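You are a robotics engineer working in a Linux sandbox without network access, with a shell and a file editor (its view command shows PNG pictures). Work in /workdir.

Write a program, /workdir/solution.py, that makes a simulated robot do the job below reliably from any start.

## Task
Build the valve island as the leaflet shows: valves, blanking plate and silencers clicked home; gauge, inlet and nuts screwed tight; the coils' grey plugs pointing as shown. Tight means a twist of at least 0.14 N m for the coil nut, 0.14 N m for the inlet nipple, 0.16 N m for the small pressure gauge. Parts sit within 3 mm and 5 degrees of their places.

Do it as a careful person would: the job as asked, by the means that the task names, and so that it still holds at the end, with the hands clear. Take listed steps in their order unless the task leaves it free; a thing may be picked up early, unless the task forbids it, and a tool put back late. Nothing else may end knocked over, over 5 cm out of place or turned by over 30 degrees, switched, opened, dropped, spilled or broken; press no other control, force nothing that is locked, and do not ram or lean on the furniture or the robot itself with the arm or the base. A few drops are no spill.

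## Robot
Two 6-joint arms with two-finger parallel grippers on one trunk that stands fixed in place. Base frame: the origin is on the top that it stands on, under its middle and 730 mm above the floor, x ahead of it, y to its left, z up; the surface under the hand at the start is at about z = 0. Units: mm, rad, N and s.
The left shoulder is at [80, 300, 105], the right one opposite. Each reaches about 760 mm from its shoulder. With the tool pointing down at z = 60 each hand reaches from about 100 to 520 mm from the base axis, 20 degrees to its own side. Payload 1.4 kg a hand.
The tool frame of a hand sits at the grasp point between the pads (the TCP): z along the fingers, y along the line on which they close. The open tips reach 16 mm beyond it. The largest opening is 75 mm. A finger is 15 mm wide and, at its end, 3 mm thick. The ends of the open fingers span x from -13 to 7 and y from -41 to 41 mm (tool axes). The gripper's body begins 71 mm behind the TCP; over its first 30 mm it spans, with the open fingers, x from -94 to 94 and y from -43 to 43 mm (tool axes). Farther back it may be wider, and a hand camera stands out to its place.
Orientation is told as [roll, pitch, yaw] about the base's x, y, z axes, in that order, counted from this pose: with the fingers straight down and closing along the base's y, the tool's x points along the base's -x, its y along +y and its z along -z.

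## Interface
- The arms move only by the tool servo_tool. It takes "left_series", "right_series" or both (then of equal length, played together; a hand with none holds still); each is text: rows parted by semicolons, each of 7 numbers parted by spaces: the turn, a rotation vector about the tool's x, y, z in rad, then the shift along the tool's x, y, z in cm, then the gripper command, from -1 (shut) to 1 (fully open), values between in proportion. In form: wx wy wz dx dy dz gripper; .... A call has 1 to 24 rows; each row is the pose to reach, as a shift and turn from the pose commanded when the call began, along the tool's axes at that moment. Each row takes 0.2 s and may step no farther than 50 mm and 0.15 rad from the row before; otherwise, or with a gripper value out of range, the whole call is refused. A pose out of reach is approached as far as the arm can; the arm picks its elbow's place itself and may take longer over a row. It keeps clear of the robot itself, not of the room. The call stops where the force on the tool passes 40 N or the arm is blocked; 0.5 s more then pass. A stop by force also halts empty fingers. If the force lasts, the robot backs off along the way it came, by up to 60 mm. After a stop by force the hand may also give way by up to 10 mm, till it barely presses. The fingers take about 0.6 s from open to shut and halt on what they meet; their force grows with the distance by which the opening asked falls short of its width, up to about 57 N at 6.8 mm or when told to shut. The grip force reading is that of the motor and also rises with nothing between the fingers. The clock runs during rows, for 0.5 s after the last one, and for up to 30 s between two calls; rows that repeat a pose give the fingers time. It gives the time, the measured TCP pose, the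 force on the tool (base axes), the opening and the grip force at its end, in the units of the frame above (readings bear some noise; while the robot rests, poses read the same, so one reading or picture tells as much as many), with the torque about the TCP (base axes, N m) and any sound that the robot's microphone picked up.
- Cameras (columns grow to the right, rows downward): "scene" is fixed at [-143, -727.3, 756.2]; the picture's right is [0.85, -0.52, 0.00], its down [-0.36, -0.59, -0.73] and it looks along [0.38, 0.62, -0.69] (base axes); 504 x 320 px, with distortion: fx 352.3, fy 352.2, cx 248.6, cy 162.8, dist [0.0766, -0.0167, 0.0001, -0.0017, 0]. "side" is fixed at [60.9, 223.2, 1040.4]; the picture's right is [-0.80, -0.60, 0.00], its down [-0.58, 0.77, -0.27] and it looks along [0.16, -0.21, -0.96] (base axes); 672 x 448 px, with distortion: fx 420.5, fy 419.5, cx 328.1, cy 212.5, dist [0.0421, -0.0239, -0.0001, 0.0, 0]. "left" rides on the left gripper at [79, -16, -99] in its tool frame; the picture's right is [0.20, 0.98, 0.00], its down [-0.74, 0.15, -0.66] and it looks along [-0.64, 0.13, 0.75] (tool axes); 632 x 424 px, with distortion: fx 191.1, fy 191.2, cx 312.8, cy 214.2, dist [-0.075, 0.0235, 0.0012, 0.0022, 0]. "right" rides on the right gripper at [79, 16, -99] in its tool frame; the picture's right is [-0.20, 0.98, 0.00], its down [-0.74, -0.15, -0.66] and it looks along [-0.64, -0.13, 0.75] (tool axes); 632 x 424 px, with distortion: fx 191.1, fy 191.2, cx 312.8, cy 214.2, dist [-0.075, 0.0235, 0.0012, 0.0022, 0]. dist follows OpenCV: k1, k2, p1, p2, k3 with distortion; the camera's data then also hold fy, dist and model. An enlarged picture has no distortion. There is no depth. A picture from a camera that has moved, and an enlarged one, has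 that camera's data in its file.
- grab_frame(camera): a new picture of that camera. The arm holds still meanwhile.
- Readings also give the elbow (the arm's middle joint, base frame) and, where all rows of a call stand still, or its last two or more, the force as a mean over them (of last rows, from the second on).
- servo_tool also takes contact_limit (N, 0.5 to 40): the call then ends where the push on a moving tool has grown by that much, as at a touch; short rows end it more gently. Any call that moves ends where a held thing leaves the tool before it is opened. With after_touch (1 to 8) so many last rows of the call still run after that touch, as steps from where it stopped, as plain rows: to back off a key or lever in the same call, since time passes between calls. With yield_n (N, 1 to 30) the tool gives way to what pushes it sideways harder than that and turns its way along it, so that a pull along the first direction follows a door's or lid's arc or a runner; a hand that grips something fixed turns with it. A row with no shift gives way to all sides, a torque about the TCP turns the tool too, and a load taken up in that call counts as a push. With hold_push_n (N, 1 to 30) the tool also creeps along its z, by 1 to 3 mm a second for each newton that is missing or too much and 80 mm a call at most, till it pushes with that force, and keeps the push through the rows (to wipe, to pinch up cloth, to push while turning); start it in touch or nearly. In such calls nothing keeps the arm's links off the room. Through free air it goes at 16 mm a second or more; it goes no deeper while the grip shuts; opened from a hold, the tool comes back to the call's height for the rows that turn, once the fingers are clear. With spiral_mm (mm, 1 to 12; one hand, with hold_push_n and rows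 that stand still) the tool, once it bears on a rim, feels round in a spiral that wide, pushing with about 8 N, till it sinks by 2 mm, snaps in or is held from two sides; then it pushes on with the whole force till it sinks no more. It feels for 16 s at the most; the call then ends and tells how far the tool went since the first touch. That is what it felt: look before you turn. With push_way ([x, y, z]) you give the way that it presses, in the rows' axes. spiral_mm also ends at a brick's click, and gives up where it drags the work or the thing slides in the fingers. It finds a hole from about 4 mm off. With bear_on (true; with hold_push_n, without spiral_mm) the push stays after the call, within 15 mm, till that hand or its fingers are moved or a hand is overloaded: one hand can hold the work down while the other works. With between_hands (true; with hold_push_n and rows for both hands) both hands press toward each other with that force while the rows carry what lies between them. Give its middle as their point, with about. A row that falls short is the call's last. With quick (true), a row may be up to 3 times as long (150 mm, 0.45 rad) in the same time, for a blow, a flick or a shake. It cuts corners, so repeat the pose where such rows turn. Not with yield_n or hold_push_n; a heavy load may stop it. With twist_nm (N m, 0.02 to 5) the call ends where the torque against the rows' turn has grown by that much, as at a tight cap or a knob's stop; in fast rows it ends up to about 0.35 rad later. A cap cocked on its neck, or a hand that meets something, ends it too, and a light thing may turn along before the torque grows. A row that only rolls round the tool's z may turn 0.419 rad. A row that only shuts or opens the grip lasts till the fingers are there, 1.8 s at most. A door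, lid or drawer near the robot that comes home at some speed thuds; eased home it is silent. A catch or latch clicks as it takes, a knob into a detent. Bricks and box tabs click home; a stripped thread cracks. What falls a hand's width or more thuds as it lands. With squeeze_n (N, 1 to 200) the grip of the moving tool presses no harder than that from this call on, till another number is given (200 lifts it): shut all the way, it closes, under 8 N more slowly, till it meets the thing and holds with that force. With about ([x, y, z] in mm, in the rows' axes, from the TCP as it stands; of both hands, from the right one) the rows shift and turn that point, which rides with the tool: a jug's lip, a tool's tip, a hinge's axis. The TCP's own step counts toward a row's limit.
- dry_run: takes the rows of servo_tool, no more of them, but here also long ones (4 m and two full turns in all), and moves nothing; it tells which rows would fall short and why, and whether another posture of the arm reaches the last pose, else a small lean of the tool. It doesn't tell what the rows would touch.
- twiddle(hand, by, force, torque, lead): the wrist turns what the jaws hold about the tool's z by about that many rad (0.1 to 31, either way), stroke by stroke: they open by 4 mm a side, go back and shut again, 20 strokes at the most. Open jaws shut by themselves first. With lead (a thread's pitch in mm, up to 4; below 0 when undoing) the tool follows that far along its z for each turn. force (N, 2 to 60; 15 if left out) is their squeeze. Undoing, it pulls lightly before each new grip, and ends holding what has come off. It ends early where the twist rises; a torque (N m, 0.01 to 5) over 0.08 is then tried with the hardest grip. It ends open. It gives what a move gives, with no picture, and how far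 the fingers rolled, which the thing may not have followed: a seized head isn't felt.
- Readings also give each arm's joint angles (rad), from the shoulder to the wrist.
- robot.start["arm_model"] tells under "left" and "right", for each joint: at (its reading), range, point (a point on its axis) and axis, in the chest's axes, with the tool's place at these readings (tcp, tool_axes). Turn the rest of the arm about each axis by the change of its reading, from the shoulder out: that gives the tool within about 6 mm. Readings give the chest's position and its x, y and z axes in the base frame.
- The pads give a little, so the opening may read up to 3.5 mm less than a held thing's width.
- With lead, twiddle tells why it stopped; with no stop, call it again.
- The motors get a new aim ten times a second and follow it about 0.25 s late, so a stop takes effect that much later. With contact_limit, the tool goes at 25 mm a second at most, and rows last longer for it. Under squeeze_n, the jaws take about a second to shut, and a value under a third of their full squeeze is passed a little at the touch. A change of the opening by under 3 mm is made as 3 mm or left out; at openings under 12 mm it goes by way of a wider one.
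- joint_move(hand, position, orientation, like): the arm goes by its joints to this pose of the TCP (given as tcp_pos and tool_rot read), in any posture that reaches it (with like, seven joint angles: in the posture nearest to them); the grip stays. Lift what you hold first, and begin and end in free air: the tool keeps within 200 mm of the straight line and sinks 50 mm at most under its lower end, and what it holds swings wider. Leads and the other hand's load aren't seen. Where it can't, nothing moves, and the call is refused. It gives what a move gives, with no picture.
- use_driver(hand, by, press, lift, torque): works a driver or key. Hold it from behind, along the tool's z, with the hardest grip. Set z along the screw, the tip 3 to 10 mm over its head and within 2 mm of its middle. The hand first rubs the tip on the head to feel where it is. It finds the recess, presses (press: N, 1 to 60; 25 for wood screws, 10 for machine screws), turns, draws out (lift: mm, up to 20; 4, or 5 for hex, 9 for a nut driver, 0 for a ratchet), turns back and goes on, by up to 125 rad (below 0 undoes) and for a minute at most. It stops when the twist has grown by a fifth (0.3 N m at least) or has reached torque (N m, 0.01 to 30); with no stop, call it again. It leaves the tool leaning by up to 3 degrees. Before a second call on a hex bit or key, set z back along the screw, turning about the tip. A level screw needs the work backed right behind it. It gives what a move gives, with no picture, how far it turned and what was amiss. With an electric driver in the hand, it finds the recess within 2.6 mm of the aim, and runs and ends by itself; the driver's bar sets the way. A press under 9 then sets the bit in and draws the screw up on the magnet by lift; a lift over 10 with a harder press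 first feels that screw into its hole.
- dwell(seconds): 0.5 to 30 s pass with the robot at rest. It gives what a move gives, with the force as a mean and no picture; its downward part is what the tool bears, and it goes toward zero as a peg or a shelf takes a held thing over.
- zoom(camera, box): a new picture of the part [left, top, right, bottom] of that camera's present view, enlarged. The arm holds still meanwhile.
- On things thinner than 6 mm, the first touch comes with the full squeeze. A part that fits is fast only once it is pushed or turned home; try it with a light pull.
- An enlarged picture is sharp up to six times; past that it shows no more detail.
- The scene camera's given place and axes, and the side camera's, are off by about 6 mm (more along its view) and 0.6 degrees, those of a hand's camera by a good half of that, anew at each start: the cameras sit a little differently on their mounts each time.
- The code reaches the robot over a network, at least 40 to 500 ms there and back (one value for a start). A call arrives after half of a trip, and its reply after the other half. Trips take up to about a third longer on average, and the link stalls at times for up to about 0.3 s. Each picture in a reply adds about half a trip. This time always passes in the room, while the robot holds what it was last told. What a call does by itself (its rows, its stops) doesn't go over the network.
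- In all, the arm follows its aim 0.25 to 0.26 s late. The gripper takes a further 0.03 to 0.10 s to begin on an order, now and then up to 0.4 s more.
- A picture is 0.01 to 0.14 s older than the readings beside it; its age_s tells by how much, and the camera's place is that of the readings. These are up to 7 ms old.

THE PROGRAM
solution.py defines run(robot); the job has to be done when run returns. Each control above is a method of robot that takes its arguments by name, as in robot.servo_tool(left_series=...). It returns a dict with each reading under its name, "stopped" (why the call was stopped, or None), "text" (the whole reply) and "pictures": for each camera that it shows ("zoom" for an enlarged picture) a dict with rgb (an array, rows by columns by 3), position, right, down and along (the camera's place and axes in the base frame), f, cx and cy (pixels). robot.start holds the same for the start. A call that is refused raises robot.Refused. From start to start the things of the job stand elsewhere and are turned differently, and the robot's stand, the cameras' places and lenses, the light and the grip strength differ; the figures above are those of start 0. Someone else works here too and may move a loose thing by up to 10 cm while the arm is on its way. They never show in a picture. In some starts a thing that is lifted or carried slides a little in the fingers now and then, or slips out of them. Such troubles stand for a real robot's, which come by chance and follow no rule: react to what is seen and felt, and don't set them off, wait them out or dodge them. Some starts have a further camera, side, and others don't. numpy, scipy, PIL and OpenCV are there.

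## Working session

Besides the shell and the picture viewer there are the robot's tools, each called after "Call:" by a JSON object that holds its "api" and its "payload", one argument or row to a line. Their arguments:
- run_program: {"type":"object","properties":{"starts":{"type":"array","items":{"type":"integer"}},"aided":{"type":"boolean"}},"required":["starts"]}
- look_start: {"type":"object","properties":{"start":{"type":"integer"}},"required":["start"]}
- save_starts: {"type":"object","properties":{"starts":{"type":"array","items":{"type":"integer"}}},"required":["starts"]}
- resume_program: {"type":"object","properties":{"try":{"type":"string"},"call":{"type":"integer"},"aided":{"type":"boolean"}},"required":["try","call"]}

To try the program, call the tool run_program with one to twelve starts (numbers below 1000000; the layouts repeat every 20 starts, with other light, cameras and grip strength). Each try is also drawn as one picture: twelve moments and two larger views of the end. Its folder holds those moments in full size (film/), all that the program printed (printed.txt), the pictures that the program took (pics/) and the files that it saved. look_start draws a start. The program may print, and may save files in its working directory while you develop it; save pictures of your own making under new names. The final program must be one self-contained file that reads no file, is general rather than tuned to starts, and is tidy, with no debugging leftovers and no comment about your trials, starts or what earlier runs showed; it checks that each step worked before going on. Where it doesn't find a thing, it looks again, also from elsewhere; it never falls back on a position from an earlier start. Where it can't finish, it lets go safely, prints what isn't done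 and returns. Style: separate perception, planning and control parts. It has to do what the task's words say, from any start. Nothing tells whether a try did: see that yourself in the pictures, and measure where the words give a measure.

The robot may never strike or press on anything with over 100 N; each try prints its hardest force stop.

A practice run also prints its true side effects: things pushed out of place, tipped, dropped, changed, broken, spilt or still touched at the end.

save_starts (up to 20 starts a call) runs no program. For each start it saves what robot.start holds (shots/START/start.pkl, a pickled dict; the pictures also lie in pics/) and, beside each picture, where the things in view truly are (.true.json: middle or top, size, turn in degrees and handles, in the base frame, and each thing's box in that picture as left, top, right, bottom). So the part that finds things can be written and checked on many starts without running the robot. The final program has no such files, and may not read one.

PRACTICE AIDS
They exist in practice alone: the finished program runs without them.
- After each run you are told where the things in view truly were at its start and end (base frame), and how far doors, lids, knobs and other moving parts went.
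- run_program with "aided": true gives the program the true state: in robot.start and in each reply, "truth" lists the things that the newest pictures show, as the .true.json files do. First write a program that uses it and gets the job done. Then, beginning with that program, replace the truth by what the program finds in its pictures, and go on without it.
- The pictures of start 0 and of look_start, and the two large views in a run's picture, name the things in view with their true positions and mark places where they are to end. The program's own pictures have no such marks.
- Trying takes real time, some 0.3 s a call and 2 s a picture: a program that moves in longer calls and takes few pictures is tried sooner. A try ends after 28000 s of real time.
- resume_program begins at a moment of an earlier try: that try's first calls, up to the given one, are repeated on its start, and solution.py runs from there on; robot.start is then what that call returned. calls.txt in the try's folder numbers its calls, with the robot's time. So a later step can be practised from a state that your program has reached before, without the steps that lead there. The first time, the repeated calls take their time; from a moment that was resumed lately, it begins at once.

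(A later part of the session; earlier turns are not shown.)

View /workdir/runs/052_start115/film.png

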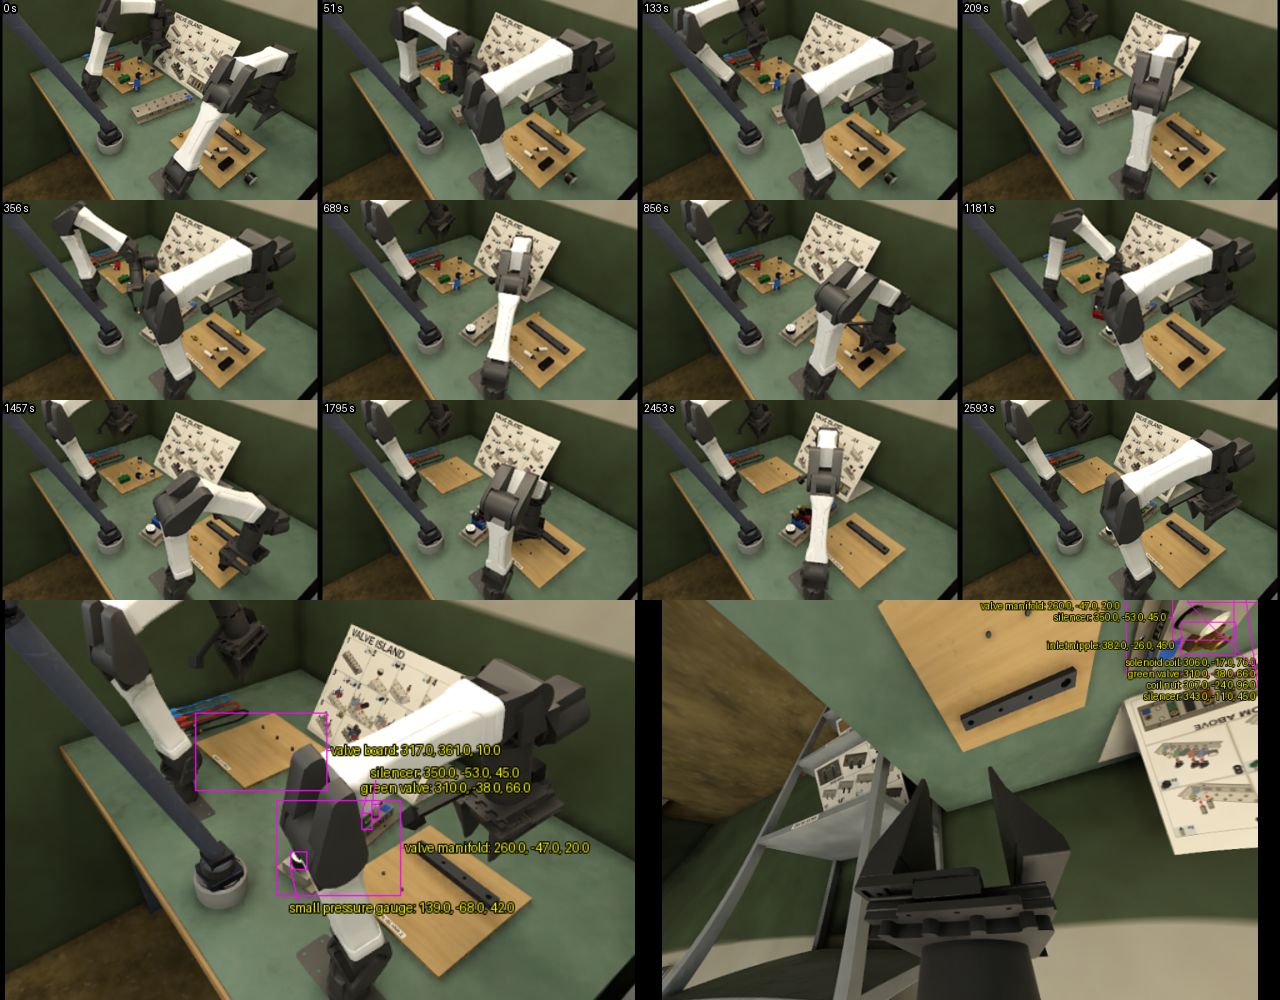

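```bash
cd /workdir && cp -r src backup/src_052 && cat runs/052_start114/printed.txt | head -30; sed -n 1,200p runs/052_start115/log.txt | cut -c1-220 | sed -n 1,90p
```

```text
   FALSE coil nut [ 268.81 -186.4    14.8 ]
   found 14 err [ 0.46  0.22 -0.48] [1.28 1.33 0.52]
slid r [290.  45.] -9 -> [260. -50.] 9 got [262. -46.] 10
[149 t286] gauge r stage [161.  40.   3.] c9 w40 [ 8. 50.] [ 287. -421.   20.]
    refit 0.84 0.82 d0.7 gap38.4
[169 t307] gauge l SEAT c3 w40 [47.  0.] [170.  55.  19.]
    refit 0.91 0.50 d2.8 gap38.4 (2.7 2.5 11.9) (-0.1 0.6 3.7) 1.7:4 1.7:7 1.7:4 1.7:7 1.7:3 1.7:3 1.7:5 1.7:3 1.7:6 1.7:2 1.7:7 1.7:5 1.7:4 1.7:2 1.7:39 | 53 seated 0.95 0.41 z0.3 yaw-0.6
[281 t436] inlet nipple r stage [268.  75.  10.] c15 w42 [7. 8.] [ 422. -269.   19.]
    refit 0.83 0.95 d2.0 gap40.7
[302 t460] inlet nipple r stage [150. 105.  -0.] c10 w11 [45. 45.] [250.  75.  10.]
    refit 0.68 0.72 d4.0 gap9.9 HELD 0.69 d2.3 a5
[321 t478] inlet nipple r SEAT c3 w11 [0. 0.] [150. 105.  17.]
    refit 0.83 0.85 d6.3 gap10.6 (-5.5 -1.4 19.0) (0.0 -2.5 8.2) ISLAND 0.60 (0.2 0.0 5.8) 2.6:4 2.6:2 2.6:3 2.6:4 2.6:5 2.6:9 2.6:4 2.6:3 2.6:2 2.6:14 | 2 -12 5 23 28 48 seated 0.84 0.81 z0.3 yaw-0.1
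[411 t596] silencer r stage [289.  29.   8.] c10 w15 [0. 0.] [ 310. -288.   16.]
    refit 0.90 0.88 d1.0 gap13.6
[431 t615] silencer l SEAT c4 w15 [45. 45.] [260.  45.   7.]
    refit 0.81 0.62 d4.6 gap13.6 (-1.0 4.4 22.9) (2.4 -2.6 13.9) (-0.0 0.8 6.8) p8 (0.2 1.0 3.8) p15 (-0.0 0.9 3.1) <457 heard: snap> p21 seated 0.84 -0.07 z2.8 yaw-0.2
[461 t648] silencer r stage [253.  35.   8.] c11 w15 [0. 0.] [ 252. -269.   16.]
    refit 0.91 0.76 d1.8 gap13.6
[482 t666] silencer r SEAT c4 w15 [45. 45.] [220.  35.   7.]
    refit 0.87 0.77 d6.7 gap13.3 (0.1 -2.6 25.6) (-0.0 -0.8 3.9) p8 (-0.2 -0.8 3.7) <500 heard: snap> p15 seated 0.83 -0.08 z2.7 yaw-0.5
[504 t696] blue valve l stage [365. 153.  12.] c13 w58 [8. 8.] [277. 237.  21.]
    refit 0.80 0.97 d1.2 gap57.5
[524 t723] blue valve l stage [300. 136.  -0.] c8 w58 [45. 38.] [350. 145.  12.]
    refit 0.75 0.97 d2.5 gap57.5
[544 t743] blue valve l SEAT c2 w58 [0. 0.] [300. 135.  17.]
    refit 0.84 0.99 d1.8 gap57.7 (-3.1 3.5 15.4) (-0.0 0.2 5.7) p8 (-0.0 0.2 5.4) p15 (-0.0 0.2 3.9) <565 heard: snap> p21 seated 0.88 0.97 z0.4 yaw0.1
[569 t783] red valve l stage [170.  55.  -0.] c7 w58 [52. 38.] [289. 449.  21.]
    refit 0.83 0.74 d0.7 gap57.7
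[590 t803] red valve r SEAT c2 w58 [0. 0.] [170.  55.  17.]
    refit 0.83 0.97 d5.9 gap57.7 <<601 stopped in row 11 (right hand): the held thing left the tool; the commanded pose is now the measured one>>
  GO FAILED the right arm was stopped: stopped in row 11 (right hand): the held thing left the tool; the commanded pose is now the measured one right [ 0.93 -0.01  1.94  0.88 -0.    0.73] [0.92 0.19 1.78 1.1  0.   0.73] 
red valve: the right arm was stopped: stopped in row 11 (right hand): the held thing left the tool; the commanded pose is now the measured one
red valve: the red valve is not where it was
    ISLAND 0.56 seated 0.21 0.34 z-0.5 yaw-6.6 ISLAND 0.59 seated 0.28 0.14 z8.9 yaw-3.7 seated 0.22 -0.04 z6.4 yaw4.7 seated 0.26 -0.06 z-0.0 yaw-2.1
  searched [690] [[230. -51.  50.]] missing []
check red valve 
[697 t903] red valve r SEAT c3 w24 [28. 15.] [235. -46.  56.]
    refit 0.70 0.74 d1.8 gap24.4 (2.0 -3.7 18.2) (-0.7 -1.9 7.6) (0.4 -0.0 5.4) p8 (0.5 0.1 4.8) p15 (0.5 0.7 3.3) <722 heard: snap> p21 seated 0.76 0.72 z0.2 yaw-0.3
[726 t939] blanking plate r SEAT c3 w57 [0. 0.] [ 268. -335.   17.]
    refit 0.98 0.96 d1.1 gap57.5 (-0.9 0.6 20.6) (0.4 -0.2 1.2) p8 (0.2 -0.2 0.8) <746 heard: snap> p15 seated 0.95 0.82 z0.2 yaw0.1
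[750 t973] green valve l stage [170.  65.  -0.] c9 w58 [30. 53.] [253. 318.  21.]
    refit 0.80 0.99 d3.2 gap57.5
[771 t994] green valve r SEAT c2 w58 [15. 15.] [170.  65.  17.]
    refit 0.77 0.90 d5.2 gap57.5 (-5.5 0.1 16.3) (-0.2 -4.6 7.3) (0.6 -0.1 4.7) p8 (0.8 -0.1 4.6) p15 (0.7 -0.1 2.9) <796 heard: snap> p21 seated 0.77 0.95 z-0.3 yaw-0.2
[800 t1034] coil l SEAT c3 w23 [15. 15.] [419. 416.  23.]
    refit 0.82 0.92 d1.3 gap23.2 <<810 stopped in row 7 (left hand): the held thing left the tool; the commanded pose is now the measured one>>
  GO FAILED the left arm was stopped: stopped in row 7 (left hand): the held thing left the tool; the commanded pose is now the measured one left [ 0.06  0.3   1.67  0.89 -0.15 -0.53] [-1.25  0.26  1.45  1.13  0.02  0.12
coil: the left arm was stopped: stopped in row 7 (left hand): the held thing left the tool; the commanded pose is now the measured one
  searched [824] [[434. 323.  57.]] missing []
check coil 
[831 t1063] coil l SEAT c3 w23 [15. 15.] [329. 289.  23.]
    refit 0.86 0.90 d1.7 gap23.2 (1.5 3.3 44.1) (-0.6 0.1 23.9) (-0.7 2.1 6.7) (-0.8 0.1 1.2) seated 0.79 0.91 z0.2 yaw1.7
[855 t1088] coil l SEAT c3 w23 [15. 15.] [432. 366.  23.]
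    refit 0.83 0.97 d1.1 gap23.2 (0.5 0.4 46.3) (-4.0 -0.2 37.0) (0.5 2.4 24.4) (0.4 1.1 6.2) (0.3 0.4 0.8) seated 0.77 0.88 z0.4 yaw1.4
[882 t1121] coil l SEAT c3 w23 [15. 15.] [398. 268.  23.]
    refit 0.82 0.96 d2.0 gap23.2 (0.1 -1.5 50.1) (-0.6 0.1 25.3) (-0.6 -0.1 9.3) (-0.8 0.1 1.8) seated 0.76 0.91 z-1.1 yaw2.7
[905 t1150] coil nut r SEAT c3 w20 [0. 0.] [ 267. -186.   22.]
    DRIFT4.9 refit 0.82 1.00 d6.1 gap19.6 (-3.5 -2.6 18.6) (0.6 -0.1 4.2) 2.6:2 2.6:4 2.6:5 2.6:5 2.6:0 2.6:3 2.6:6 2.6:2 2.6:4 2.6:7 <<983 stopped in row 14 (right hand): the held thing left the tool; the commanded pose
[1048 t1467] coil nut r SEAT c4 w20 [0. 0.] [ 234. -139.   15.]
    refit 0.82 0.95 d2.1 gap19.6 (-1.5 0.0 21.0) (0.1 0.2 3.8) 2.6:0 2.6:3 2.6:3 2.6:1 2.6:3 2.6:2 2.6:8 2.6:2 2.6:3 2.6:16 | 14 19 25 24 30 28 26 16 12 18 30 27 32 45 seated 0.81 0.80 z0.1 yaw-2.0
[1147 t1692] coil nut r stage [210.  85.  -0.] c12 w20 [12. 41.] [ 453. -147.   11.]
    DRIFT4.1 refit 0.88 0.83 d3.0 gap19.6
[1167 t1710] coil nut r SEAT c4 w20 [0. 0.] [210.  85.   6.]
    refit 0.81 0.91 d9.8 gap19.6 (-1.9 0.6 20.4) (0.9 -0.3 4.3) 2.6:3 2.6:2 2.6:7 2.6:2 2.6:5 2.6:2 2.6:5 2.6:3 2.6:2 2.6:15 | 11 25 21 23 28 32 26 15 17 26 28 24 34 seated 0.79 0.88 z-0.1 yaw-1.6
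check coil seated 0.76 0.52 z0.4 yaw0.0
check coil seated 0.72 0.08 z-0.3 yaw-1.8
check coil seated 0.72 0.56 z-0.3 yaw0.3
The valve island is built.
END 1285 t 1979 cpu 220 mb 542
```

```bash
cd /workdir && cat src/10_geometry.py src/20_solids.py src/25_models.py
```

```text
# ======================================================================================
# Geometry: poses
# ======================================================================================

X, Y, Z = np.eye(3)


def norm(vectors):
    return np.linalg.norm(vectors, axis=-1)


def unit(vectors):
    vectors = np.asarray(vectors, float)
    return vectors / np.maximum(norm(vectors), 1e-12)[..., None]


def pose(rotation=np.eye(3), position=(0, 0, 0)):
    rotation, position = np.asarray(rotation, float), np.asarray(position, float)
    result = np.zeros(np.broadcast_shapes(rotation.shape[:-2], position.shape[:-1]) + (4, 4))
    result[..., :3, :3], result[..., :3, 3], result[..., 3, 3] = rotation, position, 1
    return result


def shift(x, y, z):
    return pose(position=np.stack(np.broadcast_arrays(x, y, z), -1))


def turn(axis, angle=1.0):
    """The pose that turns by angle * axis, a rotation vector."""
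    vector = np.asarray(angle, float)[..., None] * np.asarray(axis, float)
    matrix = Rotation.from_rotvec(vector.reshape(-1, 3)).as_matrix()
    return pose(matrix.reshape(vector.shape[:-1] + (3, 3)))


def inverse(poses):
    back = np.swapaxes(poses[..., :3, :3], -1, -2)
    return pose(back, -(back @ poses[..., :3, 3:])[..., 0])


def carry(poses, points):
    """Points of the inner frame, told in the outer one."""
    turned = np.asarray(points, float) @ np.swapaxes(poses[..., :3, :3], -1, -2)
    return turned + (poses[..., :3, 3] if poses.ndim == 2 else poses[..., None, :3, 3])


def as_step(poses):
    """Six numbers for a pose: its shift, then its rotation vector."""
    vector = Rotation.from_matrix(poses[..., :3, :3].reshape(-1, 3, 3)).as_rotvec()
    return np.concatenate([poses[..., :3, 3], vector.reshape(poses.shape[:-2] + (3,))], -1)


def as_pose(steps):
    steps = np.asarray(steps, float)
    return pose(position=steps[..., :3]) @ turn(steps[..., 3:])


def between(first, second):
    return as_step(inverse(first) @ second)


def moved(poses, vector):
    """The poses shifted along the outer frame's axes."""
    return pose(position=vector) @ poses


def on_table(x, y, yaw, z=0.0):
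    return shift(x, y, z) @ turn(Z, yaw)


def yaw_of(poses):
    return np.arctan2(poses[..., 1, 0], poses[..., 0, 0])


def tilt_of(poses):
    return np.arccos(np.clip(poses[..., 2, 2], -1, 1))


def aligning(first, second):
    """The shortest turn that takes one direction into the other."""
    first, second = unit(first), unit(second)
    axis = np.cross(first, second)
    if norm(axis) < 1e-6:
        axis = np.cross(first, X if abs(first[0]) < 0.9 else Y)
    return turn(unit(axis), np.arccos(np.clip(first @ second, -1, 1)))


def circle_steps(count):
    return 2 * np.pi * np.arange(count) / count


def sphere_points(count):
    z = 1 - (2 * np.arange(count) + 1) / count
    angle = np.arange(count) * np.pi * (3 - np.sqrt(5))
    return np.c_[np.sqrt(1 - z * z)[:, None] * np.c_[np.cos(angle), np.sin(angle)], z]


# ======================================================================================
# Geometry: the arms
# ======================================================================================

# Joints, alike for both arms: heading, shoulder, elbow, wrist pitch, wrist yaw, roll.
SHOULDER = np.array([20.0, 0, 105])
UPPER_ARM = np.array([0.0, 0, 264])
FOREARM = np.array([-60.0, 0, 245])
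WRIST = np.array([0.0, 0, 74])
HAND = np.array([44.0, 0, 166.25])
LINKS = [(Z, SHOULDER), (Y, UPPER_ARM), (Y, FOREARM), (Y, WRIST), (X, np.zeros(3)), (Z, HAND)]
JOINT_LOW = np.array([-2.5, -1.53, 0.04, -1.535, -1.53, -2.055])
JOINT_HIGH = np.array([2.5, 2.05, 3.05, 1.535, 1.53, 2.055])
TOOL_DOWN = turn(Y, np.pi)


def link_frames(foot, joints):
    """The frame at the far end of each link; the last one is the tool's."""
    frames = [pose(position=foot)]
    for index, (axis, link) in enumerate(LINKS):
        frames.append(frames[-1] @ turn(axis, joints[..., index]) @ pose(position=link))
    return frames[1:]


def forward(foot, joints):
    return link_frames(foot, joints)[-1]


def backward(foot, tools):
    """Joints for tool poses, with the elbow up; NaN where the arm is too short."""
    wrist = tools[..., :3, 3] - tools[..., :3, :3] @ HAND - foot
    heading = np.arctan2(wrist[..., 1], wrist[..., 0])
    local = turn(Z, -heading) @ tools
    pitch = np.arctan2(local[..., 0, 2], local[..., 2, 2]) % (2 * np.pi)
    side = -np.arcsin(np.clip(local[..., 1, 2], -1, 1))
    roll = np.arctan2(local[..., 1, 0], local[..., 1, 1])
    out = np.hypot(wrist[..., 0], wrist[..., 1]) - SHOULDER[0] - WRIST[2] * np.sin(pitch)
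    up = wrist[..., 2] - SHOULDER[2] - WRIST[2] * np.cos(pitch)
    upper, fore = norm(UPPER_ARM), norm(FOREARM)
    cosine = (out ** 2 + up ** 2 - upper ** 2 - fore ** 2) / (2 * upper * fore)
    bend = np.arccos(np.where(np.abs(cosine) < 1, cosine, np.nan))
    shoulder = np.arctan2(out, up) - np.arctan2(fore * np.sin(bend), upper + fore * np.cos(bend))
    elbow = bend - np.arctan2(FOREARM[0], FOREARM[2])
    return np.stack([heading, shoulder, elbow, pitch - shoulder - elbow, side, roll], -1)


def jacobian(foot, joints):
    """The tool's motion in base axes (shift, then turn) for each joint's."""
    frames = link_frames(foot, joints)
    origins = [np.asarray(foot)] + [frame[:3, 3] for frame in frames[:-1]]
    axes = np.array([frame[:3, :3] @ axis for frame, (axis, _) in zip(frames, LINKS)])
    return np.r_[np.cross(axes, frames[-1][:3, 3] - origins).T, axes.T]


def joint_margin(joints):
    """How far the joints are from their nearest limit; below 0 when out of reach."""
    return np.nan_to_num(np.minimum(joints - JOINT_LOW, JOINT_HIGH - joints).min(-1), nan=-1.0)
# ======================================================================================
# Geometry: solid models
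# ======================================================================================

# STEEL stands for all that has no colour of its own: polished metal, holes, print.
TABLE, WOOD, ALU, WHITE, GREY, BLACK, BRASS, RED, BLUE, GREEN, STEEL = range(11)


class Solid:
    """A convex piece of one material."""

    def __init__(self, corners, material):
        self.corners, self.material = np.asarray(corners, float), material
        hull = ConvexHull(self.corners)
        normals = hull.equations[:, :3]
        self.triangles, self.normals = self.corners[hull.simplices], normals
        self.planes = np.unique(hull.equations.round(5), axis=0)
        self.centre, self.volume = self.corners.mean(0), hull.volume
        self.radius = norm(self.corners - self.centre).max()
        edges = {}
        for face, (corner_ids, others) in enumerate(zip(hull.simplices, hull.neighbors)):
            for opposite, other in enumerate(others):
                if other > face and normals[face] @ normals[other] < 0.9999:
                    edges[tuple(sorted(np.delete(corner_ids, opposite)))] = (face, other)
        self.edges = [(*self.corners[list(ends)], *normals[list(faces)])
                      for ends, faces in sorted(edges.items())]

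    def depth(self, points):
        """How far points lie inside; outside, at most their distance, below 0."""
        return -(points @ self.planes[:, :3].T + self.planes[:, 3]).max(-1)

    def hides(self, points, eye, grown):
        hidden = np.zeros(len(points), bool)
        rays = eye - points
        along = np.clip(((self.centre - points) * rays).sum(1) / (rays * rays).sum(1), 0, 1)
        near = norm(points + along[:, None] * rays - self.centre) < self.radius + max(grown, 0)
        if near.any():
            gap = points[near] @ self.planes[:, :3].T + self.planes[:, 3] - grown
            rate = rays[near] @ self.planes[:, :3].T
            rate[np.abs(rate) < 1e-9] = 1e-9
            enter = np.where(rate < 0, -gap / rate, 0).max(1).clip(0)
            hidden[near] = enter < np.where(rate > 0, -gap / rate, 1).min(1).clip(None, 1)
        return hidden


class Mark:
    """A flat convex patch on a face: a hole's mouth, a label."""

    def __init__(self, outline, place, material):
        self.outline, self.place, self.material = np.asarray(outline, float), place, material
        corners, normal = carry(place, np.c_[outline, np.zeros(len(outline))]), place[:3, 2]
        self.edges = [(*ends, normal, normal) for ends in zip(corners, np.roll(corners, -1, 0))]

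    def covers(self, points):
        local = carry(inverse(self.place), points)
        planes = ConvexHull(self.outline).equations
        inside = (local[:, :2] @ planes[:, :2].T + planes[:, 2]).max(1) < 0
        return inside & (np.abs(local[:, 2]) < 0.3)


def ring(diameter, sides=24):
    angles = circle_steps(sides)
    return diameter / 2 * np.c_[np.cos(angles), np.sin(angles)]


def rectangle(x0, x1, y0, y1):
    return np.array([[x0, y0], [x1, y0], [x1, y1], [x0, y1]], float)


def loft(material, *levels):
    """The solid through outlines at heights: (outline, z), ..."""
    return Solid(np.vstack([np.c_[line, np.full(len(line), z)] for line, z in levels]), material)


def prism(material, outline, bottom, top):
    return loft(material, (outline, bottom), (outline, top))


def lathe(material, *profile, at=(0, 0), sides=24):
    """The round solid with these (diameter, z) pairs."""
    return loft(material, *[(ring(diameter, sides) + at, z) for diameter, z in profile])


def disc(material, diameter, x, y, z, down=False):
    return Mark(ring(diameter, 20), shift(x, y, z) @ turn(X, np.pi * down), material)


class Shape:
    """Solids and marks that look the same `folds` times in a turn about z."""

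    SIGHTS = sphere_points(150)
    SEEN_POINTS = 128

    def __init__(self, solids, marks=(), spacing=1.5, folds=1, counts=None):
        self.solids, self.marks, self.folds = solids, marks, folds
        self.corners = np.concatenate([solid.corners for solid in solids])
        volumes = [solid.volume for solid in solids]
        self.centre = np.average([solid.centre for solid in solids], 0, volumes)
        self.radius = norm(self.corners - self.centre).max()
        edges = np.array([edge for piece in [*solids, *marks] for edge in piece.edges])
        spans = edges[:, 1] - edges[:, 0]
        self.counts = np.ceil(norm(spans) / spacing).astype(int) if counts is None else counts
        owner = np.repeat(np.arange(len(edges)), self.counts)
        share = np.concatenate([(np.arange(count) + 0.5) / count for count in self.counts])
        self.points = edges[owner, 0] + share[:, None] * spans[owner]
        self.tangents, self.lengths = unit(spans)[owner], (norm(spans) / self.counts)[owner]
        self.sides = edges[owner, 2:]
        bend = (self.sides[:, 0] * self.sides[:, 1]).sum(1)
        self.rounded = (bend > 0.9) & (bend < 0.9999)

    def hides(self, points, eye, grown=-0.15):
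        hidden = np.zeros(len(points), bool)
        for solid in self.solids:
            hidden[~hidden] = solid.hides(points[~hidden], eye, grown)
        return hidden

    def depth(self, points):
        return np.max([solid.depth(points) for solid in self.solids], 0)

    def apart(self, first, second):
        """About how far the shape's points lie apart at two poses, look-alike turns aside."""
        change = inverse(first) @ second
        twist = np.arctan2(change[..., 1, 0] - change[..., 0, 1], change[..., 0, 0] + change[..., 1, 1])
        period = 2 * np.pi / self.folds
        angle = np.hypot(tilt_of(change), (twist + period / 2) % period - period / 2)
        centre = change[..., :3, :3] @ self.centre + change[..., :3, 3]
        return np.hypot(norm(centre - self.centre), 0.7 * self.radius * angle)

    def nearest(self, place, other):
        """The look-alike turn of a pose that is nearest to the other."""
        change = inverse(place) @ other
        twist, period = np.arctan2(change[1, 0] - change[0, 1], change[0, 0] + change[1, 1]), 2 * np.pi / self.folds
        return place @ turn(Z, period * np.rint(twist / period))

    def unlike(self, places, distance, count):
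        """The first poses that lie this far from all before them."""
        chosen, left = [], np.arange(len(places))
        while len(left) and len(chosen) < count:
            chosen.append(left[0])
            left = left[self.apart(places[left[0]], places[left]) > distance]
        return chosen

    def visible_edges(self, eye):
        facing = (self.sides * unit(eye - self.points)[:, None]).sum(2)
        shown = np.flatnonzero(np.where(self.rounded, facing.prod(1) < 0, facing.max(1) > 0.08))
        return shown[~self.hides(self.points[shown], eye)]

    def surface(self, count):
        """Evenly spread surface points, their normals and materials, and the area of each."""
        triangles = np.concatenate([solid.triangles for solid in self.solids])
        normals = np.concatenate([solid.normals for solid in self.solids])
        materials = np.concatenate([[s.material] * len(s.triangles) for s in self.solids])
        areas = norm(np.cross(*np.swapaxes(triangles[:, 1:] - triangles[:, :1], 0, 1))) / 2
        chosen = np.searchsorted(areas.cumsum(), (np.arange(count) + 0.5) / count * areas.sum())
        u, v = (np.arange(count)[:, None] * [0.754877666, 0.569840291] % 1).T
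        shares = np.c_[1 - np.sqrt(u), np.sqrt(u) * (1 - v), np.sqrt(u) * v]
        points, materials = (shares[..., None] * triangles[chosen]).sum(1), materials[chosen]
        for mark in self.marks:
            materials[mark.covers(points)] = mark.material
        return points, normals[chosen], materials, areas.sum() / count

    @cached_property
    def outline(self):
        """Few points that span the shape: its hull's corners and some of its surface."""
        corners = self.corners[ConvexHull(self.corners).vertices]
        return np.r_[corners[::1 + len(corners) // 40], self.surface(30)[0]]

    @cached_property
    def looks(self):
        """For each of SIGHTS: points spread over what is seen, their materials, its area."""
        points, normals, materials, area = self.surface(2500)
        seen, areas = [], []
        for sight in self.SIGHTS:
            weights = (normals @ sight).clip(0)
            front = np.flatnonzero(weights)
            lifted = points[front] + 0.3 * normals[front]
            weights[front[self.hides(lifted, self.centre + 200 * sight)]] = 0
            spread = (np.arange(self.SEEN_POINTS) + 0.5) / self.SEEN_POINTS * weights.sum()
            seen.append(np.searchsorted(weights.cumsum(), spread))
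            areas.append(weights.sum() * area)
        seen = np.array(seen)
        return points[seen].astype(np.float32), materials[seen], np.array(areas)


def joined(pieces):
    """One shape of several (shape, pose)."""
    return Shape([Solid(carry(place, solid.corners), solid.material)
                  for shape, place in pieces for solid in shape.solids],
                 [Mark(mark.outline, place @ mark.place, mark.material)
                  for shape, place in pieces for mark in shape.marks], spacing=2.0)
TOP, STUD_TOP = 32.0, 40.0
STATIONS = (-75.0, -33.0, 9.0, 51.0)
GAUGE_PORT, SILENCER_PORT, INLET_PORT = -122.0, 88.0, 124.0
TAG = Mark(rectangle(112.1, 136.1, -32, -14.1), shift(0, 0, TOP), BLUE)


def manifold_shape():
    places = [(x, y) for x in STATIONS for y in (-15, 15)]
    studs = [lathe(BRASS, (7.95, TOP), (7.95, 38.6), (5.8, STUD_TOP), at=at, sides=16) for at in places]
    ports = [disc(STEEL, size, x, y, TOP) for size, x, y in
             [(11.2, GAUGE_PORT, 0), (14.5, INLET_PORT, 0),
              (6.8, SILENCER_PORT, -21), (6.8, SILENCER_PORT, 21)]]
    return Shape([prism(ALU, rectangle(-145.5, 145.5, -49.5, 49.5), 0.5, 6),
                  prism(ALU, rectangle(-141.55, 141.55, -33.55, 33.55), 6, TOP - 0.2), *studs],
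                 [TAG, *ports], 4)


MANIFOLD = manifold_shape()
MANIFOLD_WIDTH, FLANGE = 67.0, MANIFOLD.corners.max(0)[:2]


def board_shape(*fixtures):
    label = Mark(rectangle(-126.5, -115.3, -40.5, 40.5), shift(0, 0, BOARD_TOP), WHITE)
    return Shape([prism(WOOD, rectangle(-129.7, 129.7, -124.7, 124.7), 0, BOARD_TOP), *fixtures],
                 [label], 4)


BOARD_TOP = 9.0
VALVE_BOARD = board_shape(*[lathe(BLACK, (7, BOARD_TOP), (7, 18.5), at=(55, y), sides=12)
                            for y in (-70, 0, 70)])
FITTINGS_BOARD = board_shape(prism(BLACK, rectangle(42.3, 68, -94.7, 94.7), BOARD_TOP, 24.6),
                             *[lathe(BLACK, (5.8, BOARD_TOP), (5.8, 16.5), at=(-55, y), sides=12)
                               for y in (-20, 30, 80)])
LEAFLET = Shape([Solid([(x, y, z) for x, z in ((0, 1), (149, 259), (149, 1)) for y in (-210, 210)],
                       WHITE)], spacing=6)
TABLE_DEPTH, TABLE_WIDTH = 760.0, 1232.0
TABLE_TOP = Shape([prism(TABLE, rectangle(-TABLE_DEPTH, 0, -TABLE_WIDTH / 2, TABLE_WIDTH / 2), -1, 0)],
                  spacing=15)


def block(x0, x1, y0, y1, height):
    return Shape([prism(BLACK, rectangle(x0, x1, y0, y1), 0, height)], spacing=1000)


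POLE = Shape([lathe(BLACK, (100, 0), (100, 900), sides=12)], spacing=1000)
FOOT_PLATE = block(-80, 60, -105, 105, 12)
FOOT_GUARD = block(-100, 80, -145, 145, 65)            # the robot keeps its hands out of this
PARKED_ARM = block(-60, 300, -90, 90, 600)
WALLS = [block(-1100, 300, *sorted([side * (TABLE_WIDTH / 2 - 10), side * 1000]), 900) for side in (1, -1)]


def hexagon(across_flats):
    return ring(across_flats / np.cos(np.pi / 6), 6)


def valve_shape(colour):
    fittings = [lathe(STEEL, (9, 29.8), (9, 37), at=(0, y), sides=16) for y in (-8.9, -21.9)]
    label = Mark(rectangle(-8, 8, 13, 22), shift(0, -28.75, 0) @ turn(X, np.pi / 2), WHITE)
    return Shape([prism(colour, rectangle(-12.1, 12.1, -28.75, 28.75), 0.2, 29.8),
                  lathe(STEEL, (8.9, 29.8), (8.9, 58), at=(0, STEM), sides=16),
                  lathe(STEEL, (7.3, 58), (7.3, 67), at=(0, STEM), sides=16), *fittings],
                 [label, *[disc(STEEL, 8.8, 0, y, 0.2, down=True) for y in (-15, 15)]])


STEM, VALVE_HEIGHT, COIL_HEIGHT = 14.1, 30.0, 28.0
COIL = Shape([prism(BLACK, rectangle(-11.5, 11.5, -13.45, 13.45), 0.55, 27.45),
              prism(GREY, rectangle(-8.65, 8.65, 13.45, 29.2), 6.55, 25.05),
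              lathe(BRASS, (3.9, 25.05), (3.9, 26), at=(0, 22), sides=16)],
             [disc(STEEL, 10, 0, 0, 27.45), disc(STEEL, 10, 0, 0, 0.55, down=True)])
PLATE = Shape([prism(BLACK, rectangle(-12.1, 12.1, -28.7, 28.7), 0.35, 15.65)],
              [disc(STEEL, 8.8, 0, y, 0.35, down=True) for y in (-15, 15)], folds=2)
NUT = Shape([lathe(BRASS, (20.45, 0.2), (20.45, 11.8))],
            [disc(STEEL, 9.6, 0, 0, 11.8), disc(STEEL, 9.6, 0, 0, 0.2, down=True)], folds=1000)
SILENCER = Shape([lathe(BLACK, (5.7, 0.5), (5.7, 11.7), sides=16),
                  lathe(BLACK, (15.3, 11.7), (15.3, 17.5)),
                  lathe(WHITE, (14.85, 17.5), (14.85, 47.4), (10.95, 49.5))], folds=1000)
NIPPLE = Shape([lathe(BRASS, (12.9, 0.2), (12.9, 8.55)), prism(BRASS, hexagon(19.95), 8.55, 21.1),
                lathe(BRASS, (11.3, 21.1), (11.3, 31.9)), lathe(BRASS, (8.8, 31.9), (8.8, 34.8)),
                lathe(BRASS, (11.3, 34.8), (11.3, 40.7), (8.6, 41.8))],
               [disc(STEEL, 7, 0, 0, 41.8)], folds=6)
NIPPLE_BODY = Shape([Solid(carry(turn(Z, np.pi / 6), solid.corners), BRASS) for solid in NIPPLE.solids])
GAUGE = Shape([lathe(BRASS, (9.1, 0.1), (9.1, 8.5), sides=16), prism(BRASS, hexagon(13.8), 8.5, 14.9),
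               lathe(BLACK, (35.9, 14.9), (39.7, 17.1), (39.7, 34.1), (36.1, 35.15), sides=36)],
              [Mark(ring(35.9, 36), shift(0, 0, 35.15), WHITE)], folds=1000)


def finger_solids(gap):
    def level(side, back, front, inner, outer, z):
        return rectangle(back, front, *sorted(side * (gap / 2 + np.array([inner, outer])))), z
    levels = [(-7.7, 4, 0.2, 3.4, 16), (-24.8, 3.9, 0.35, 5.4, -4.7), (-66.8, 4.3, 3.4, 22.8, -48)]
    return [loft(BLACK, level(side, *levels[k]), level(side, *levels[k + 1]))
            for side in (-1, 1) for k in (0, 1)]


def finger_outline(gap):
    """The fingers as their camera sees them: by their outline alone."""
    shape = Shape(finger_solids(gap), spacing=1.0)
    shape.rounded[:] = True
    return shape


def hand_shape(gap, side):
    """Fingers, their roots, the rails, the motor, and the camera on its stalk."""
    def root(sign):
        span = sorted(sign * (gap / 2 + np.array([0, 24])))
        return prism(BLACK, rectangle(-95, 4, *span), -63, -46)
    lens = np.array([80, -16 * side, -103])
    cube = [lens + 19 * np.array(way) for way in (*np.eye(3), *-np.eye(3))]
    cube += [lens + [0, y, 0] + 16 * way for y in (-12, 12) for way in (X, -X, Z, -Z)]
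    stalk = [end + 5 * way for end in (lens, [-20, 0, -112]) for way in (Y, -Y, Z, -Z)]
    return Shape([*finger_solids(gap), root(-1), root(1),
                  prism(BLACK, rectangle(-94, 4, -43, 43), -82, -62),
                  lathe(BLACK, (60, -190), (60, -82), at=(-44, 0), sides=8),
                  Solid(cube, BLACK), Solid(stalk, BLACK)], spacing=9.0)


@lru_cache(20)
def hand_in_view(gap):
    return Shape(hand_shape(gap, 1).solids[:-2], spacing=1000)
```

```bash
cd /workdir && cat src/27_kinds.py src/35_calibration.py; sed -n 1,150p src/40_finding.py
```

```text
# ======================================================================================
# Geometry: the kinds of parts, and where the leaflet puts them
# ======================================================================================

@dataclass(eq=False)
class Kind:
    name: str
    shape: Shape
    colours: tuple                    # the materials that give it away from afar
    ups: list                         # its directions that point up when it rests
    stands: list                      # those of them in which it may be set down
    slack: float                      # the tilt from which it settles into them by itself
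    grips: list                       # (point, closing direction, width)
    twins: list = ()                  # turns that change its looks but little
    flips: list = ()                  # turns, other than about z, that change nothing
    holes: list = ()                  # marks of blind holes that alone tell it from a twin
    body: Shape = None                # what bears on table and pads, if not the shape as it looks

    def __post_init__(self):
        self.body = self.body or self.shape

    @cached_property
    def turns(self):
        """All turns that change nothing."""
        turns = turn(Z, circle_steps(min(self.shape.folds, 24)))
        return np.concatenate([turns, *[turns @ flip for flip in self.flips]])


def half_turns(centre, *axes):
    return [shift(*centre) @ turn(axis, np.pi) @ inverse(shift(*centre)) for axis in axes]


def valve_kind(name, colour):
    grips = [((0, y, 18), X, 24.2) for y in (-12, 0, 12)] + [((0, 0, z), Y, 57.5) for z in (15, 20)]
    return Kind(name, valve_shape(colour), (colour,), [Z, X, -X, Y, -Y], [Z, X, -X], 0.26,
                [*grips, ((0, STEM, 45), Y, 8.9)], half_turns((0, 0, 15), X, Y, Z))


BLUE_VALVE, RED_VALVE, GREEN_VALVE = (valve_kind(f"{name} valve", colour) for name, colour
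                                      in (("blue", BLUE), ("red", RED), ("green", GREEN)))
COIL_KIND = Kind("coil", COIL, (BLACK,), [Z, X, -X, -Z, Y], [Z, X, -X, Y], 0.26,
                 [((0, 0, 14), X, 23), ((0, 0, 19), X, 23), ((0, 7.875, 17), Y, 42.65),
                  ((0, -5, 14), Z, 26.9)],
                 half_turns((0, 0, 14), Y))
PLATE_KIND = Kind("blanking plate", PLATE, (BLACK,), [Z, X, -Z], [Z, X], 0.3,
                  [((0, 0, z), Y, 57.4) for z in (4, 8, 12)] + [((0, y, 9), X, 24.2) for y in (-12, 0, 12)]
                  + [((0, 0, 8), Z, 15.3)], half_turns((0, 0, 8), Y), holes=PLATE.marks)
NUT_KIND = Kind("coil nut", NUT, (BRASS,), [Z, X], [Z], 0.4, [((0, 0, 7), Y, 20.45), ((0, 0, 6), Z, 11.6)],
                flips=half_turns((0, 0, 6), X))
SILENCER_KIND = Kind("silencer", SILENCER, (WHITE,), [X], [X], 0.0,
                     [*[((0, 0, z), Y, 14.85) for z in (30, 39, 22, 15, 45)], ((0, 0, 25), Z, 49)])
NIPPLE_KIND = Kind("inlet nipple", NIPPLE, (BRASS,), [X, Z], [Z, X], 0.0,
                   [*[((0, 0, 29), way, 11.3) for way in turn(Z, circle_steps(24)[:4])[:, :3, 0]],
                    ((0, 0, 37), Y, 11.3), ((0, 0, 15), X, 19.95), ((0, 0, 15), Y, 22.4),
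                    ((0, 0, 21), Z, 41.6), ((3, 0, 21), Z, 41.6)],
                   [*half_turns((0, 0, 17), X), turn(Z, np.pi / 6)], body=NIPPLE_BODY)
GAUGE_LEANING = unit([0.73, 0, 0.68])
GAUGE_KIND = Kind("gauge", GAUGE, (WHITE, BLACK), [Z, GAUGE_LEANING, X, -Z], [GAUGE_LEANING, X], 0.13,
                  [((0, 0, 26), Y, 39.7), ((0, 0, 17.6), Z, 35.05)])


@dataclass(eq=False)
class Seat:
    """Where a part belongs, in the manifold's frame, and how it gets there."""

    kind: Kind
    at: tuple
    way: str                          # "screw", "click" or "slide"
    travel: float                     # from the first touch to home
    lean: float                       # the most by which the tool may lean from the part's axis
    torque: float = 0.0               # N m that count as tight
    wrench: tuple = None              # the TCP's height on the part, and the width, for tightening

    @property
    def centred(self):
        return shift(*self.at)


# The leaflet's steps, in its order.  Stems and grey plugs point away from the blue tag.
VALVE_STATIONS = [STATIONS[index] for index in (0, 1, 3)]
SEATS = [
    Seat(GAUGE_KIND, (GAUGE_PORT, 0, TOP - 7.5), "screw", 7.5, 0.0, 0.16, (35, 39.7)),
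    Seat(NIPPLE_KIND, (INLET_PORT, 0, TOP - 8), "screw", 8, 0.0, 0.14, (27.5, 23)),
    *[Seat(SILENCER_KIND, (SILENCER_PORT, y, TOP - 11.7), "click", 11.2, 0.95) for y in (21, -21)],
    Seat(BLUE_VALVE, (STATIONS[0], 0, TOP), "click", 8, 0.3),
    Seat(RED_VALVE, (STATIONS[1], 0, TOP), "click", 8, 0.3),
    Seat(PLATE_KIND, (STATIONS[2], 0, TOP), "click", 8, 0.3),
    Seat(GREEN_VALVE, (STATIONS[3], 0, TOP), "click", 8, 0.3),
    *[Seat(COIL_KIND, (x, STEM, TOP + VALVE_HEIGHT), "slide", 37, 0.45) for x in VALVE_STATIONS],
    *[Seat(NUT_KIND, (x, STEM, TOP + VALVE_HEIGHT + COIL_HEIGHT), "screw", 9, 0.0, 0.14, (20.5, 20.45))
      for x in VALVE_STATIONS],
]
NEEDED = Counter(seat.kind for seat in SEATS)


def seats_of(kind):
    return [seat for seat in SEATS if seat.kind is kind]


@dataclass(eq=False)
class Thing:
    """A shape at a pose.  Parts have a kind; they are loose, held or fitted."""

    shape: Shape
    place: np.ndarray
    kind: Kind = None
    state: str = "loose"
    seat: Seat = None
    fast: bool = False                # it has snapped in, got tight, or gone down
    confirmed: bool = False           # close views have told it from its look-alike turns

    @property
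    def centre(self):
        return carry(self.place, self.shape.centre)

    def __iter__(self):
        return iter((self.shape, self.place))
# ======================================================================================
# Perception: calibration of the arms and their cameras
# ======================================================================================

def find_mount(pictures, given_mount):
    """Where the camera sits on the hand, from pictures of the fingers: (picture, gap), ..."""
    prior, tool = information(4.0, 0.006), inverse(given_mount)
    views = [(finger_outline(gap), Picture(picture.data, np.eye(4), picture.gains))
             for picture, gap in pictures]
    starts = [tool @ shift(x, y, z) for x, z in ((0, 0), (3, 3), (-3, -3), (4, -4), (-4, 4))
              for y in (-4, 0, 4)]
    fit = max((fit_edges(views[0][0], start, [views[0][1]], (3, 1.5, 0.7, 0.3), prior, expected=tool)
               for start in starts), key=lambda fit: fit.share)
    for shape, picture in views[1:]:
        fit = fit_edges(shape, fit.place, [picture], (1, 0.5, 0.3), fit.information)
    return inverse(fit.place) if fit.share > 0.35 else given_mount


@dataclass
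class Sighting:
    arm: object
    joints: np.ndarray
    thing: object
    seen: np.ndarray                  # the thing's pose in the camera's frame
    weight: np.ndarray                # turns an error of that pose into standard deviations


class Calibration:
    """Finds the arms' errors that let all sightings of things on the table agree.

    For each arm: the joints' zeros, the camera's mount, and the tool's offset at the start."""

    PLAY = np.array([3, 1.5, 1.5, 2, 3, 3]) * 1e-3
    SPREAD = np.r_[0.015, 0.012, 0.02, 0.05, 0.03, 0.03, 0.5, 0.5, 1.5, [0.003] * 3, 3, 1.5, 3]

    def __init__(self, arms):
        self.arms, self.sightings = arms, []
        self.mounts = np.array([arm.mount for arm in arms])
        self.values = np.zeros((len(arms), len(self.SPREAD)))

    def add(self, picture, thing, fit):
        arm = picture.arm
        seen = inverse(picture.camera) @ fit.place
        wobble = between(arm.tool_at(picture.joints) @ arm.mount @ seen,
                         arm.tool_at(picture.joints + np.diag(self.PLAY)) @ arm.mount @ seen)
        spread = (4 * np.linalg.inv(fit.information) + wobble.T @ wobble
                  + np.linalg.inv(information(0.3, 0.001)))
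        weight = np.linalg.inv(np.linalg.cholesky(spread))
        self.sightings.append(Sighting(arm, picture.joints, thing, seen, weight))

    def unpack(self, values):
        own, places = values[:self.values.size].reshape(self.values.shape), values[self.values.size:]
        feet = np.array([arm.base + offset - arm.start_rates @ zeros
                         for arm, zeros, offset in zip(self.arms, own[:, :6], own[:, 12:])])
        return own[:, :6], self.mounts @ as_pose(own[:, 6:12]), feet, on_table(*places.reshape(-1, 3).T)

    def solve(self):
        """Updates the arms and the things; returns how well each sighting fits, from 0 to 1."""
        things = list(dict.fromkeys(sighting.thing for sighting in self.sightings))
        arm_of = np.array([self.arms.index(sighting.arm) for sighting in self.sightings])
        thing_of = np.array([things.index(sighting.thing) for sighting in self.sightings])
        joints, seen, weights = (np.array([getattr(sighting, name) for sighting in self.sightings])
                                 for name in ("joints", "seen", "weight"))
        firmness = np.r_[np.tile(self.SPREAD ** -2, len(self.arms)), np.full(3 * len(things), 1e-12)]

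        def errors(values):
            zeros, mounts, feet, places = self.unpack(values)
            found = forward(feet[arm_of], joints + zeros[arm_of]) @ mounts[arm_of] @ seen
            return (weights @ between(found, places[thing_of])[..., None])[..., 0]

        values = np.concatenate([*self.values,
                                 *[[*thing.place[:2, 3], yaw_of(thing.place)] for thing in things]])
        for scale in (1e3, 100, 30, 15, 15, 15):
            now = errors(values)
            trust = 1 / (1 + (now ** 2).sum(1) / scale)
            rates = np.array([(errors(values + 1e-5 * change) - now).ravel() / 1e-5
                              for change in np.eye(len(values))])
            trusted = rates * np.repeat(trust, 6)
            values = values - np.linalg.solve(trusted @ rates.T + np.diag(firmness),
                                              trusted @ now.ravel() + firmness * values)
        self.values = values[:self.values.size].reshape(self.values.shape)
        *own, places = self.unpack(values)
        for arm, zeros, mount, foot in zip(self.arms, *own):
            arm.errors, arm.mount, arm.foot = zeros, mount, foot
        for thing, place in zip(things, places):
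            thing.place = place
        return trust
# ======================================================================================
# Perception: finding the table, the boards, the leaflet and the manifold
# ======================================================================================

TAG_WORTH = 100.0          # mm of matched edges that the sight of the manifold's blue tag is worth


def grid_of(*axes):
    return np.stack(np.meshgrid(*axes, indexing="ij"), -1)


@cache
def haloed(shape, width=20):
    """The shape's big pieces with a strip of bare table round them."""
    (x0, y0, _), (x1, y1, _) = shape.corners.min(0) - width, shape.corners.max(0) + width
    return Shape([solid for solid in shape.solids if solid.radius > 15]
                 + [prism(TABLE, rectangle(x0, x1, y0, y1), -1, 0)], spacing=100)


def find_flat(shape, seeds, pictures, turns=(0,)):
    """The best fit of a big thing that stands on the table near one of the seeds."""
    def lifted(places):
        return shape.radius * ((places[:, 2, 3] / 15) ** 2 + (tilt_of(places) / 0.06) ** 2)

    rounds = [(80, 2, 1), (20, 24, 1), (6, 60, 0.5), (3, 100, 0.25)]
    places, _ = climb(haloed(shape), seeds, pictures, rounds, np.repeat([10, 0.06], 3), lifted)
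    fits = [fit_edges(shape, place @ turn(Z, angle), pictures, (10, 6, 3, 1.5, 0.7), information(30, 0.1))
            for place in places for angle in turns]
    return max(fits, key=lambda fit: fit.matched - EDGE_CHANCE * fit.length)


def seeds_on_table(xs, ys, yaws):
    return on_table(*grid_of(xs, ys, yaws).reshape(-1, 3).T)


def rings_on(mark, place, scales):
    """A mark's outline at several scales, with its thing at this pose."""
    middle = mark.outline.mean(0)
    points = middle + np.concatenate([scale * (mark.outline - middle) for scale in scales])
    return carry(place @ mark.place, np.pad(points, ((0, 0), (0, 1))))


def tag_support(place, picture):
    """From -1 to 1: how clearly the blue tag shows where the manifold at this pose has it."""
    points = rings_on(TAG, inverse(picture.camera) @ place, (0.25, 0.6))
    return picture.evidence(points, BLUE)[0].mean()


def turned_round(first, second):
    return first[:3, 0] @ second[:3, 0] < 0


def find_manifold(picture, near=None, shape=MANIFOLD, anywhere=False):
    """Near where it is thought to be, or anywhere between the arms; only its tag can turn it end for end."""
    def fitted(start, widths=(6, 3, 1.5, 0.7)):
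        return fit_edges(shape, start, [picture], widths, information(30, 0.1))

    def worth(fit):
        tag = tag_support(fit.place, picture)
        doubted = near is not None and turned_round(fit.place, near) and tag < 0.5
        return -np.inf if doubted else fit.matched - 0.5 * fit.length + TAG_WORTH * tag

    if near is None or anywhere:
        seeds = seeds_on_table(np.arange(170, 431, 30), np.arange(-190, 131, 30), circle_steps(20)[:10])
        fit = find_flat(shape, seeds, [picture], (0, np.pi))
    else:
        fit = fitted(near)
        if fit.share < 0.7:
            seeds = near @ as_pose(RANDOM.normal(size=(100, 6)) * [15, 15, 5, 0.02, 0.02, 0.05])
            fit = max(fit, find_flat(shape, seeds, [picture]), key=lambda fit: fit.share)
    if fit.share < 0.75 or tag_support(fit.place, picture) < 0.5:
        starts = [fit.place @ shift(x, 0, 0) @ turn(Z, yaw) for x in np.arange(-84, 85, 12) for yaw in (0, np.pi)]
        fit = max(fit, *map(fitted, starts), key=worth)
    return fitted(fit.place, (0.7, 0.4))


def levelled(place):
    return on_table(*place[:2, 3], yaw_of(place))


def find_board(side, pictures):
    seeds = seeds_on_table(np.arange(220, 441, 30), side * np.arange(160, 501, 30), (-0.2, 0, 0.2))
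    fits = {shape: find_flat(shape, seeds, pictures) for shape in (VALVE_BOARD, FITTINGS_BOARD)}
    shape = max(fits, key=lambda shape: fits[shape].matched - 0.5 * fits[shape].length)
    return Thing(shape, levelled(fits[shape].place)) if fits[shape].share > 0.5 else None


def find_leaflet(pictures):
    seeds = seeds_on_table(np.arange(380, 621, 30), np.arange(-240, 201, 40), (-0.15, 0, 0.15))
    fit = find_flat(LEAFLET, seeds, pictures)
    return Thing(LEAFLET, levelled(fit.place)) if fit.share > 0.45 else None


def find_table(boards, pictures):
    """The table's pose, told by the middle of its far edge; the boards lie about its middle."""
    x, y, _ = np.mean([board.place[:3, 3] for board in boards], 0)
    start, prior = shift(x + TABLE_DEPTH / 2 - 10, y + 20, 0), information([20, 20, 2], [0.003, 0.003, 0.01])
    fits = [fit_edges(TABLE_TOP, start @ shift(0, aside, 0), pictures, (12, 8, 4, 3), prior, expected=start)
            for aside in (-20, 0, 20)]
    return Thing(TABLE_TOP, levelled(max(fits, key=lambda fit: fit.share).place))


# ======================================================================================
# Perception: finding the parts
# ======================================================================================

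def best_views(pictures, point, radius, count, others=()):
    """Sharp pictures of a point from unlike sides."""
    around = point + radius * np.r_[np.eye(3), -np.eye(3)[:2], np.zeros((1, 3))]
    sights, worth = np.array([unit(picture.camera[:3, 3] - point) for picture in pictures]), []
    for picture in pictures:
        local = carry(inverse(picture.camera), around)
        _, seen = picture.evidence(local, np.full(len(around), STEEL))
        seen &= ~hidden_by(others, around, picture.camera[:3, 3], -3)
        worth.append((seen.mean() > 0.6) * seen.mean() ** 2 * picture.focal / norm(local[-1]))
    worth, chosen = np.array(worth), []
    while len(chosen) < count and worth.max(initial=0) > 0:
        chosen.append(worth.argmax())
        worth = worth * np.minimum(norm(sights - sights[chosen[-1]]) / 0.6, 1)
    return [pictures[index] for index in chosen]


def support_gap(shape, places, ground):
    """How far the shape floats above the ground; below 0 when it sinks in."""
    points = carry(places, shape.outline)
    return (points[..., 2] - ground.height(points)).min(-1)


def judge(shape, fit, pictures):
    """Adds the colours' verdict to a fit of edges."""
    distances = [norm(picture.camera[:3, 3] - carry(fit.place, shape.centre)) for picture in pictures]
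    right, seen = np.sum([colour_support(shape, fit.place[None], picture, distance)
                          for picture, distance in zip(pictures, distances)], 0)[:, 0]
    fit.colour = right / max(seen, 1.0)
    fit.score = (right + 10 * (fit.matched - EDGE_CHANCE * fit.length)) / len(pictures)
    return fit


def hole_support(hole, place, picture):
    """In mm^2: how clearly a hole's wall is darker than the black face round it; below 0 if it isn't."""
    local = inverse(picture.camera) @ place
    mouth, face = rings_on(hole, local, (0.4, 0.7, 0.85, 1)), rings_on(hole, local, (1.5, 1.7, 1.9))
    facing = -unit(mouth.mean(0)) @ (local @ hole.place)[:3, 2]
    if facing < 0.15 or np.median(picture.evidence(face, np.full(len(face), BLACK))[0]) <= 0:
        return 0.0
    return 300 * np.sqrt(facing) * np.clip((0.5 - picture.shade(mouth) / picture.shade(face)) / 0.2, -1, 1)


def fit_part(kind, starts, pictures, others=(), widths=(2.5, 1.3, 0.7), margin=0.0):
    """The best fit from these poses; or a look-alike turn of it that is better by this margin."""
```

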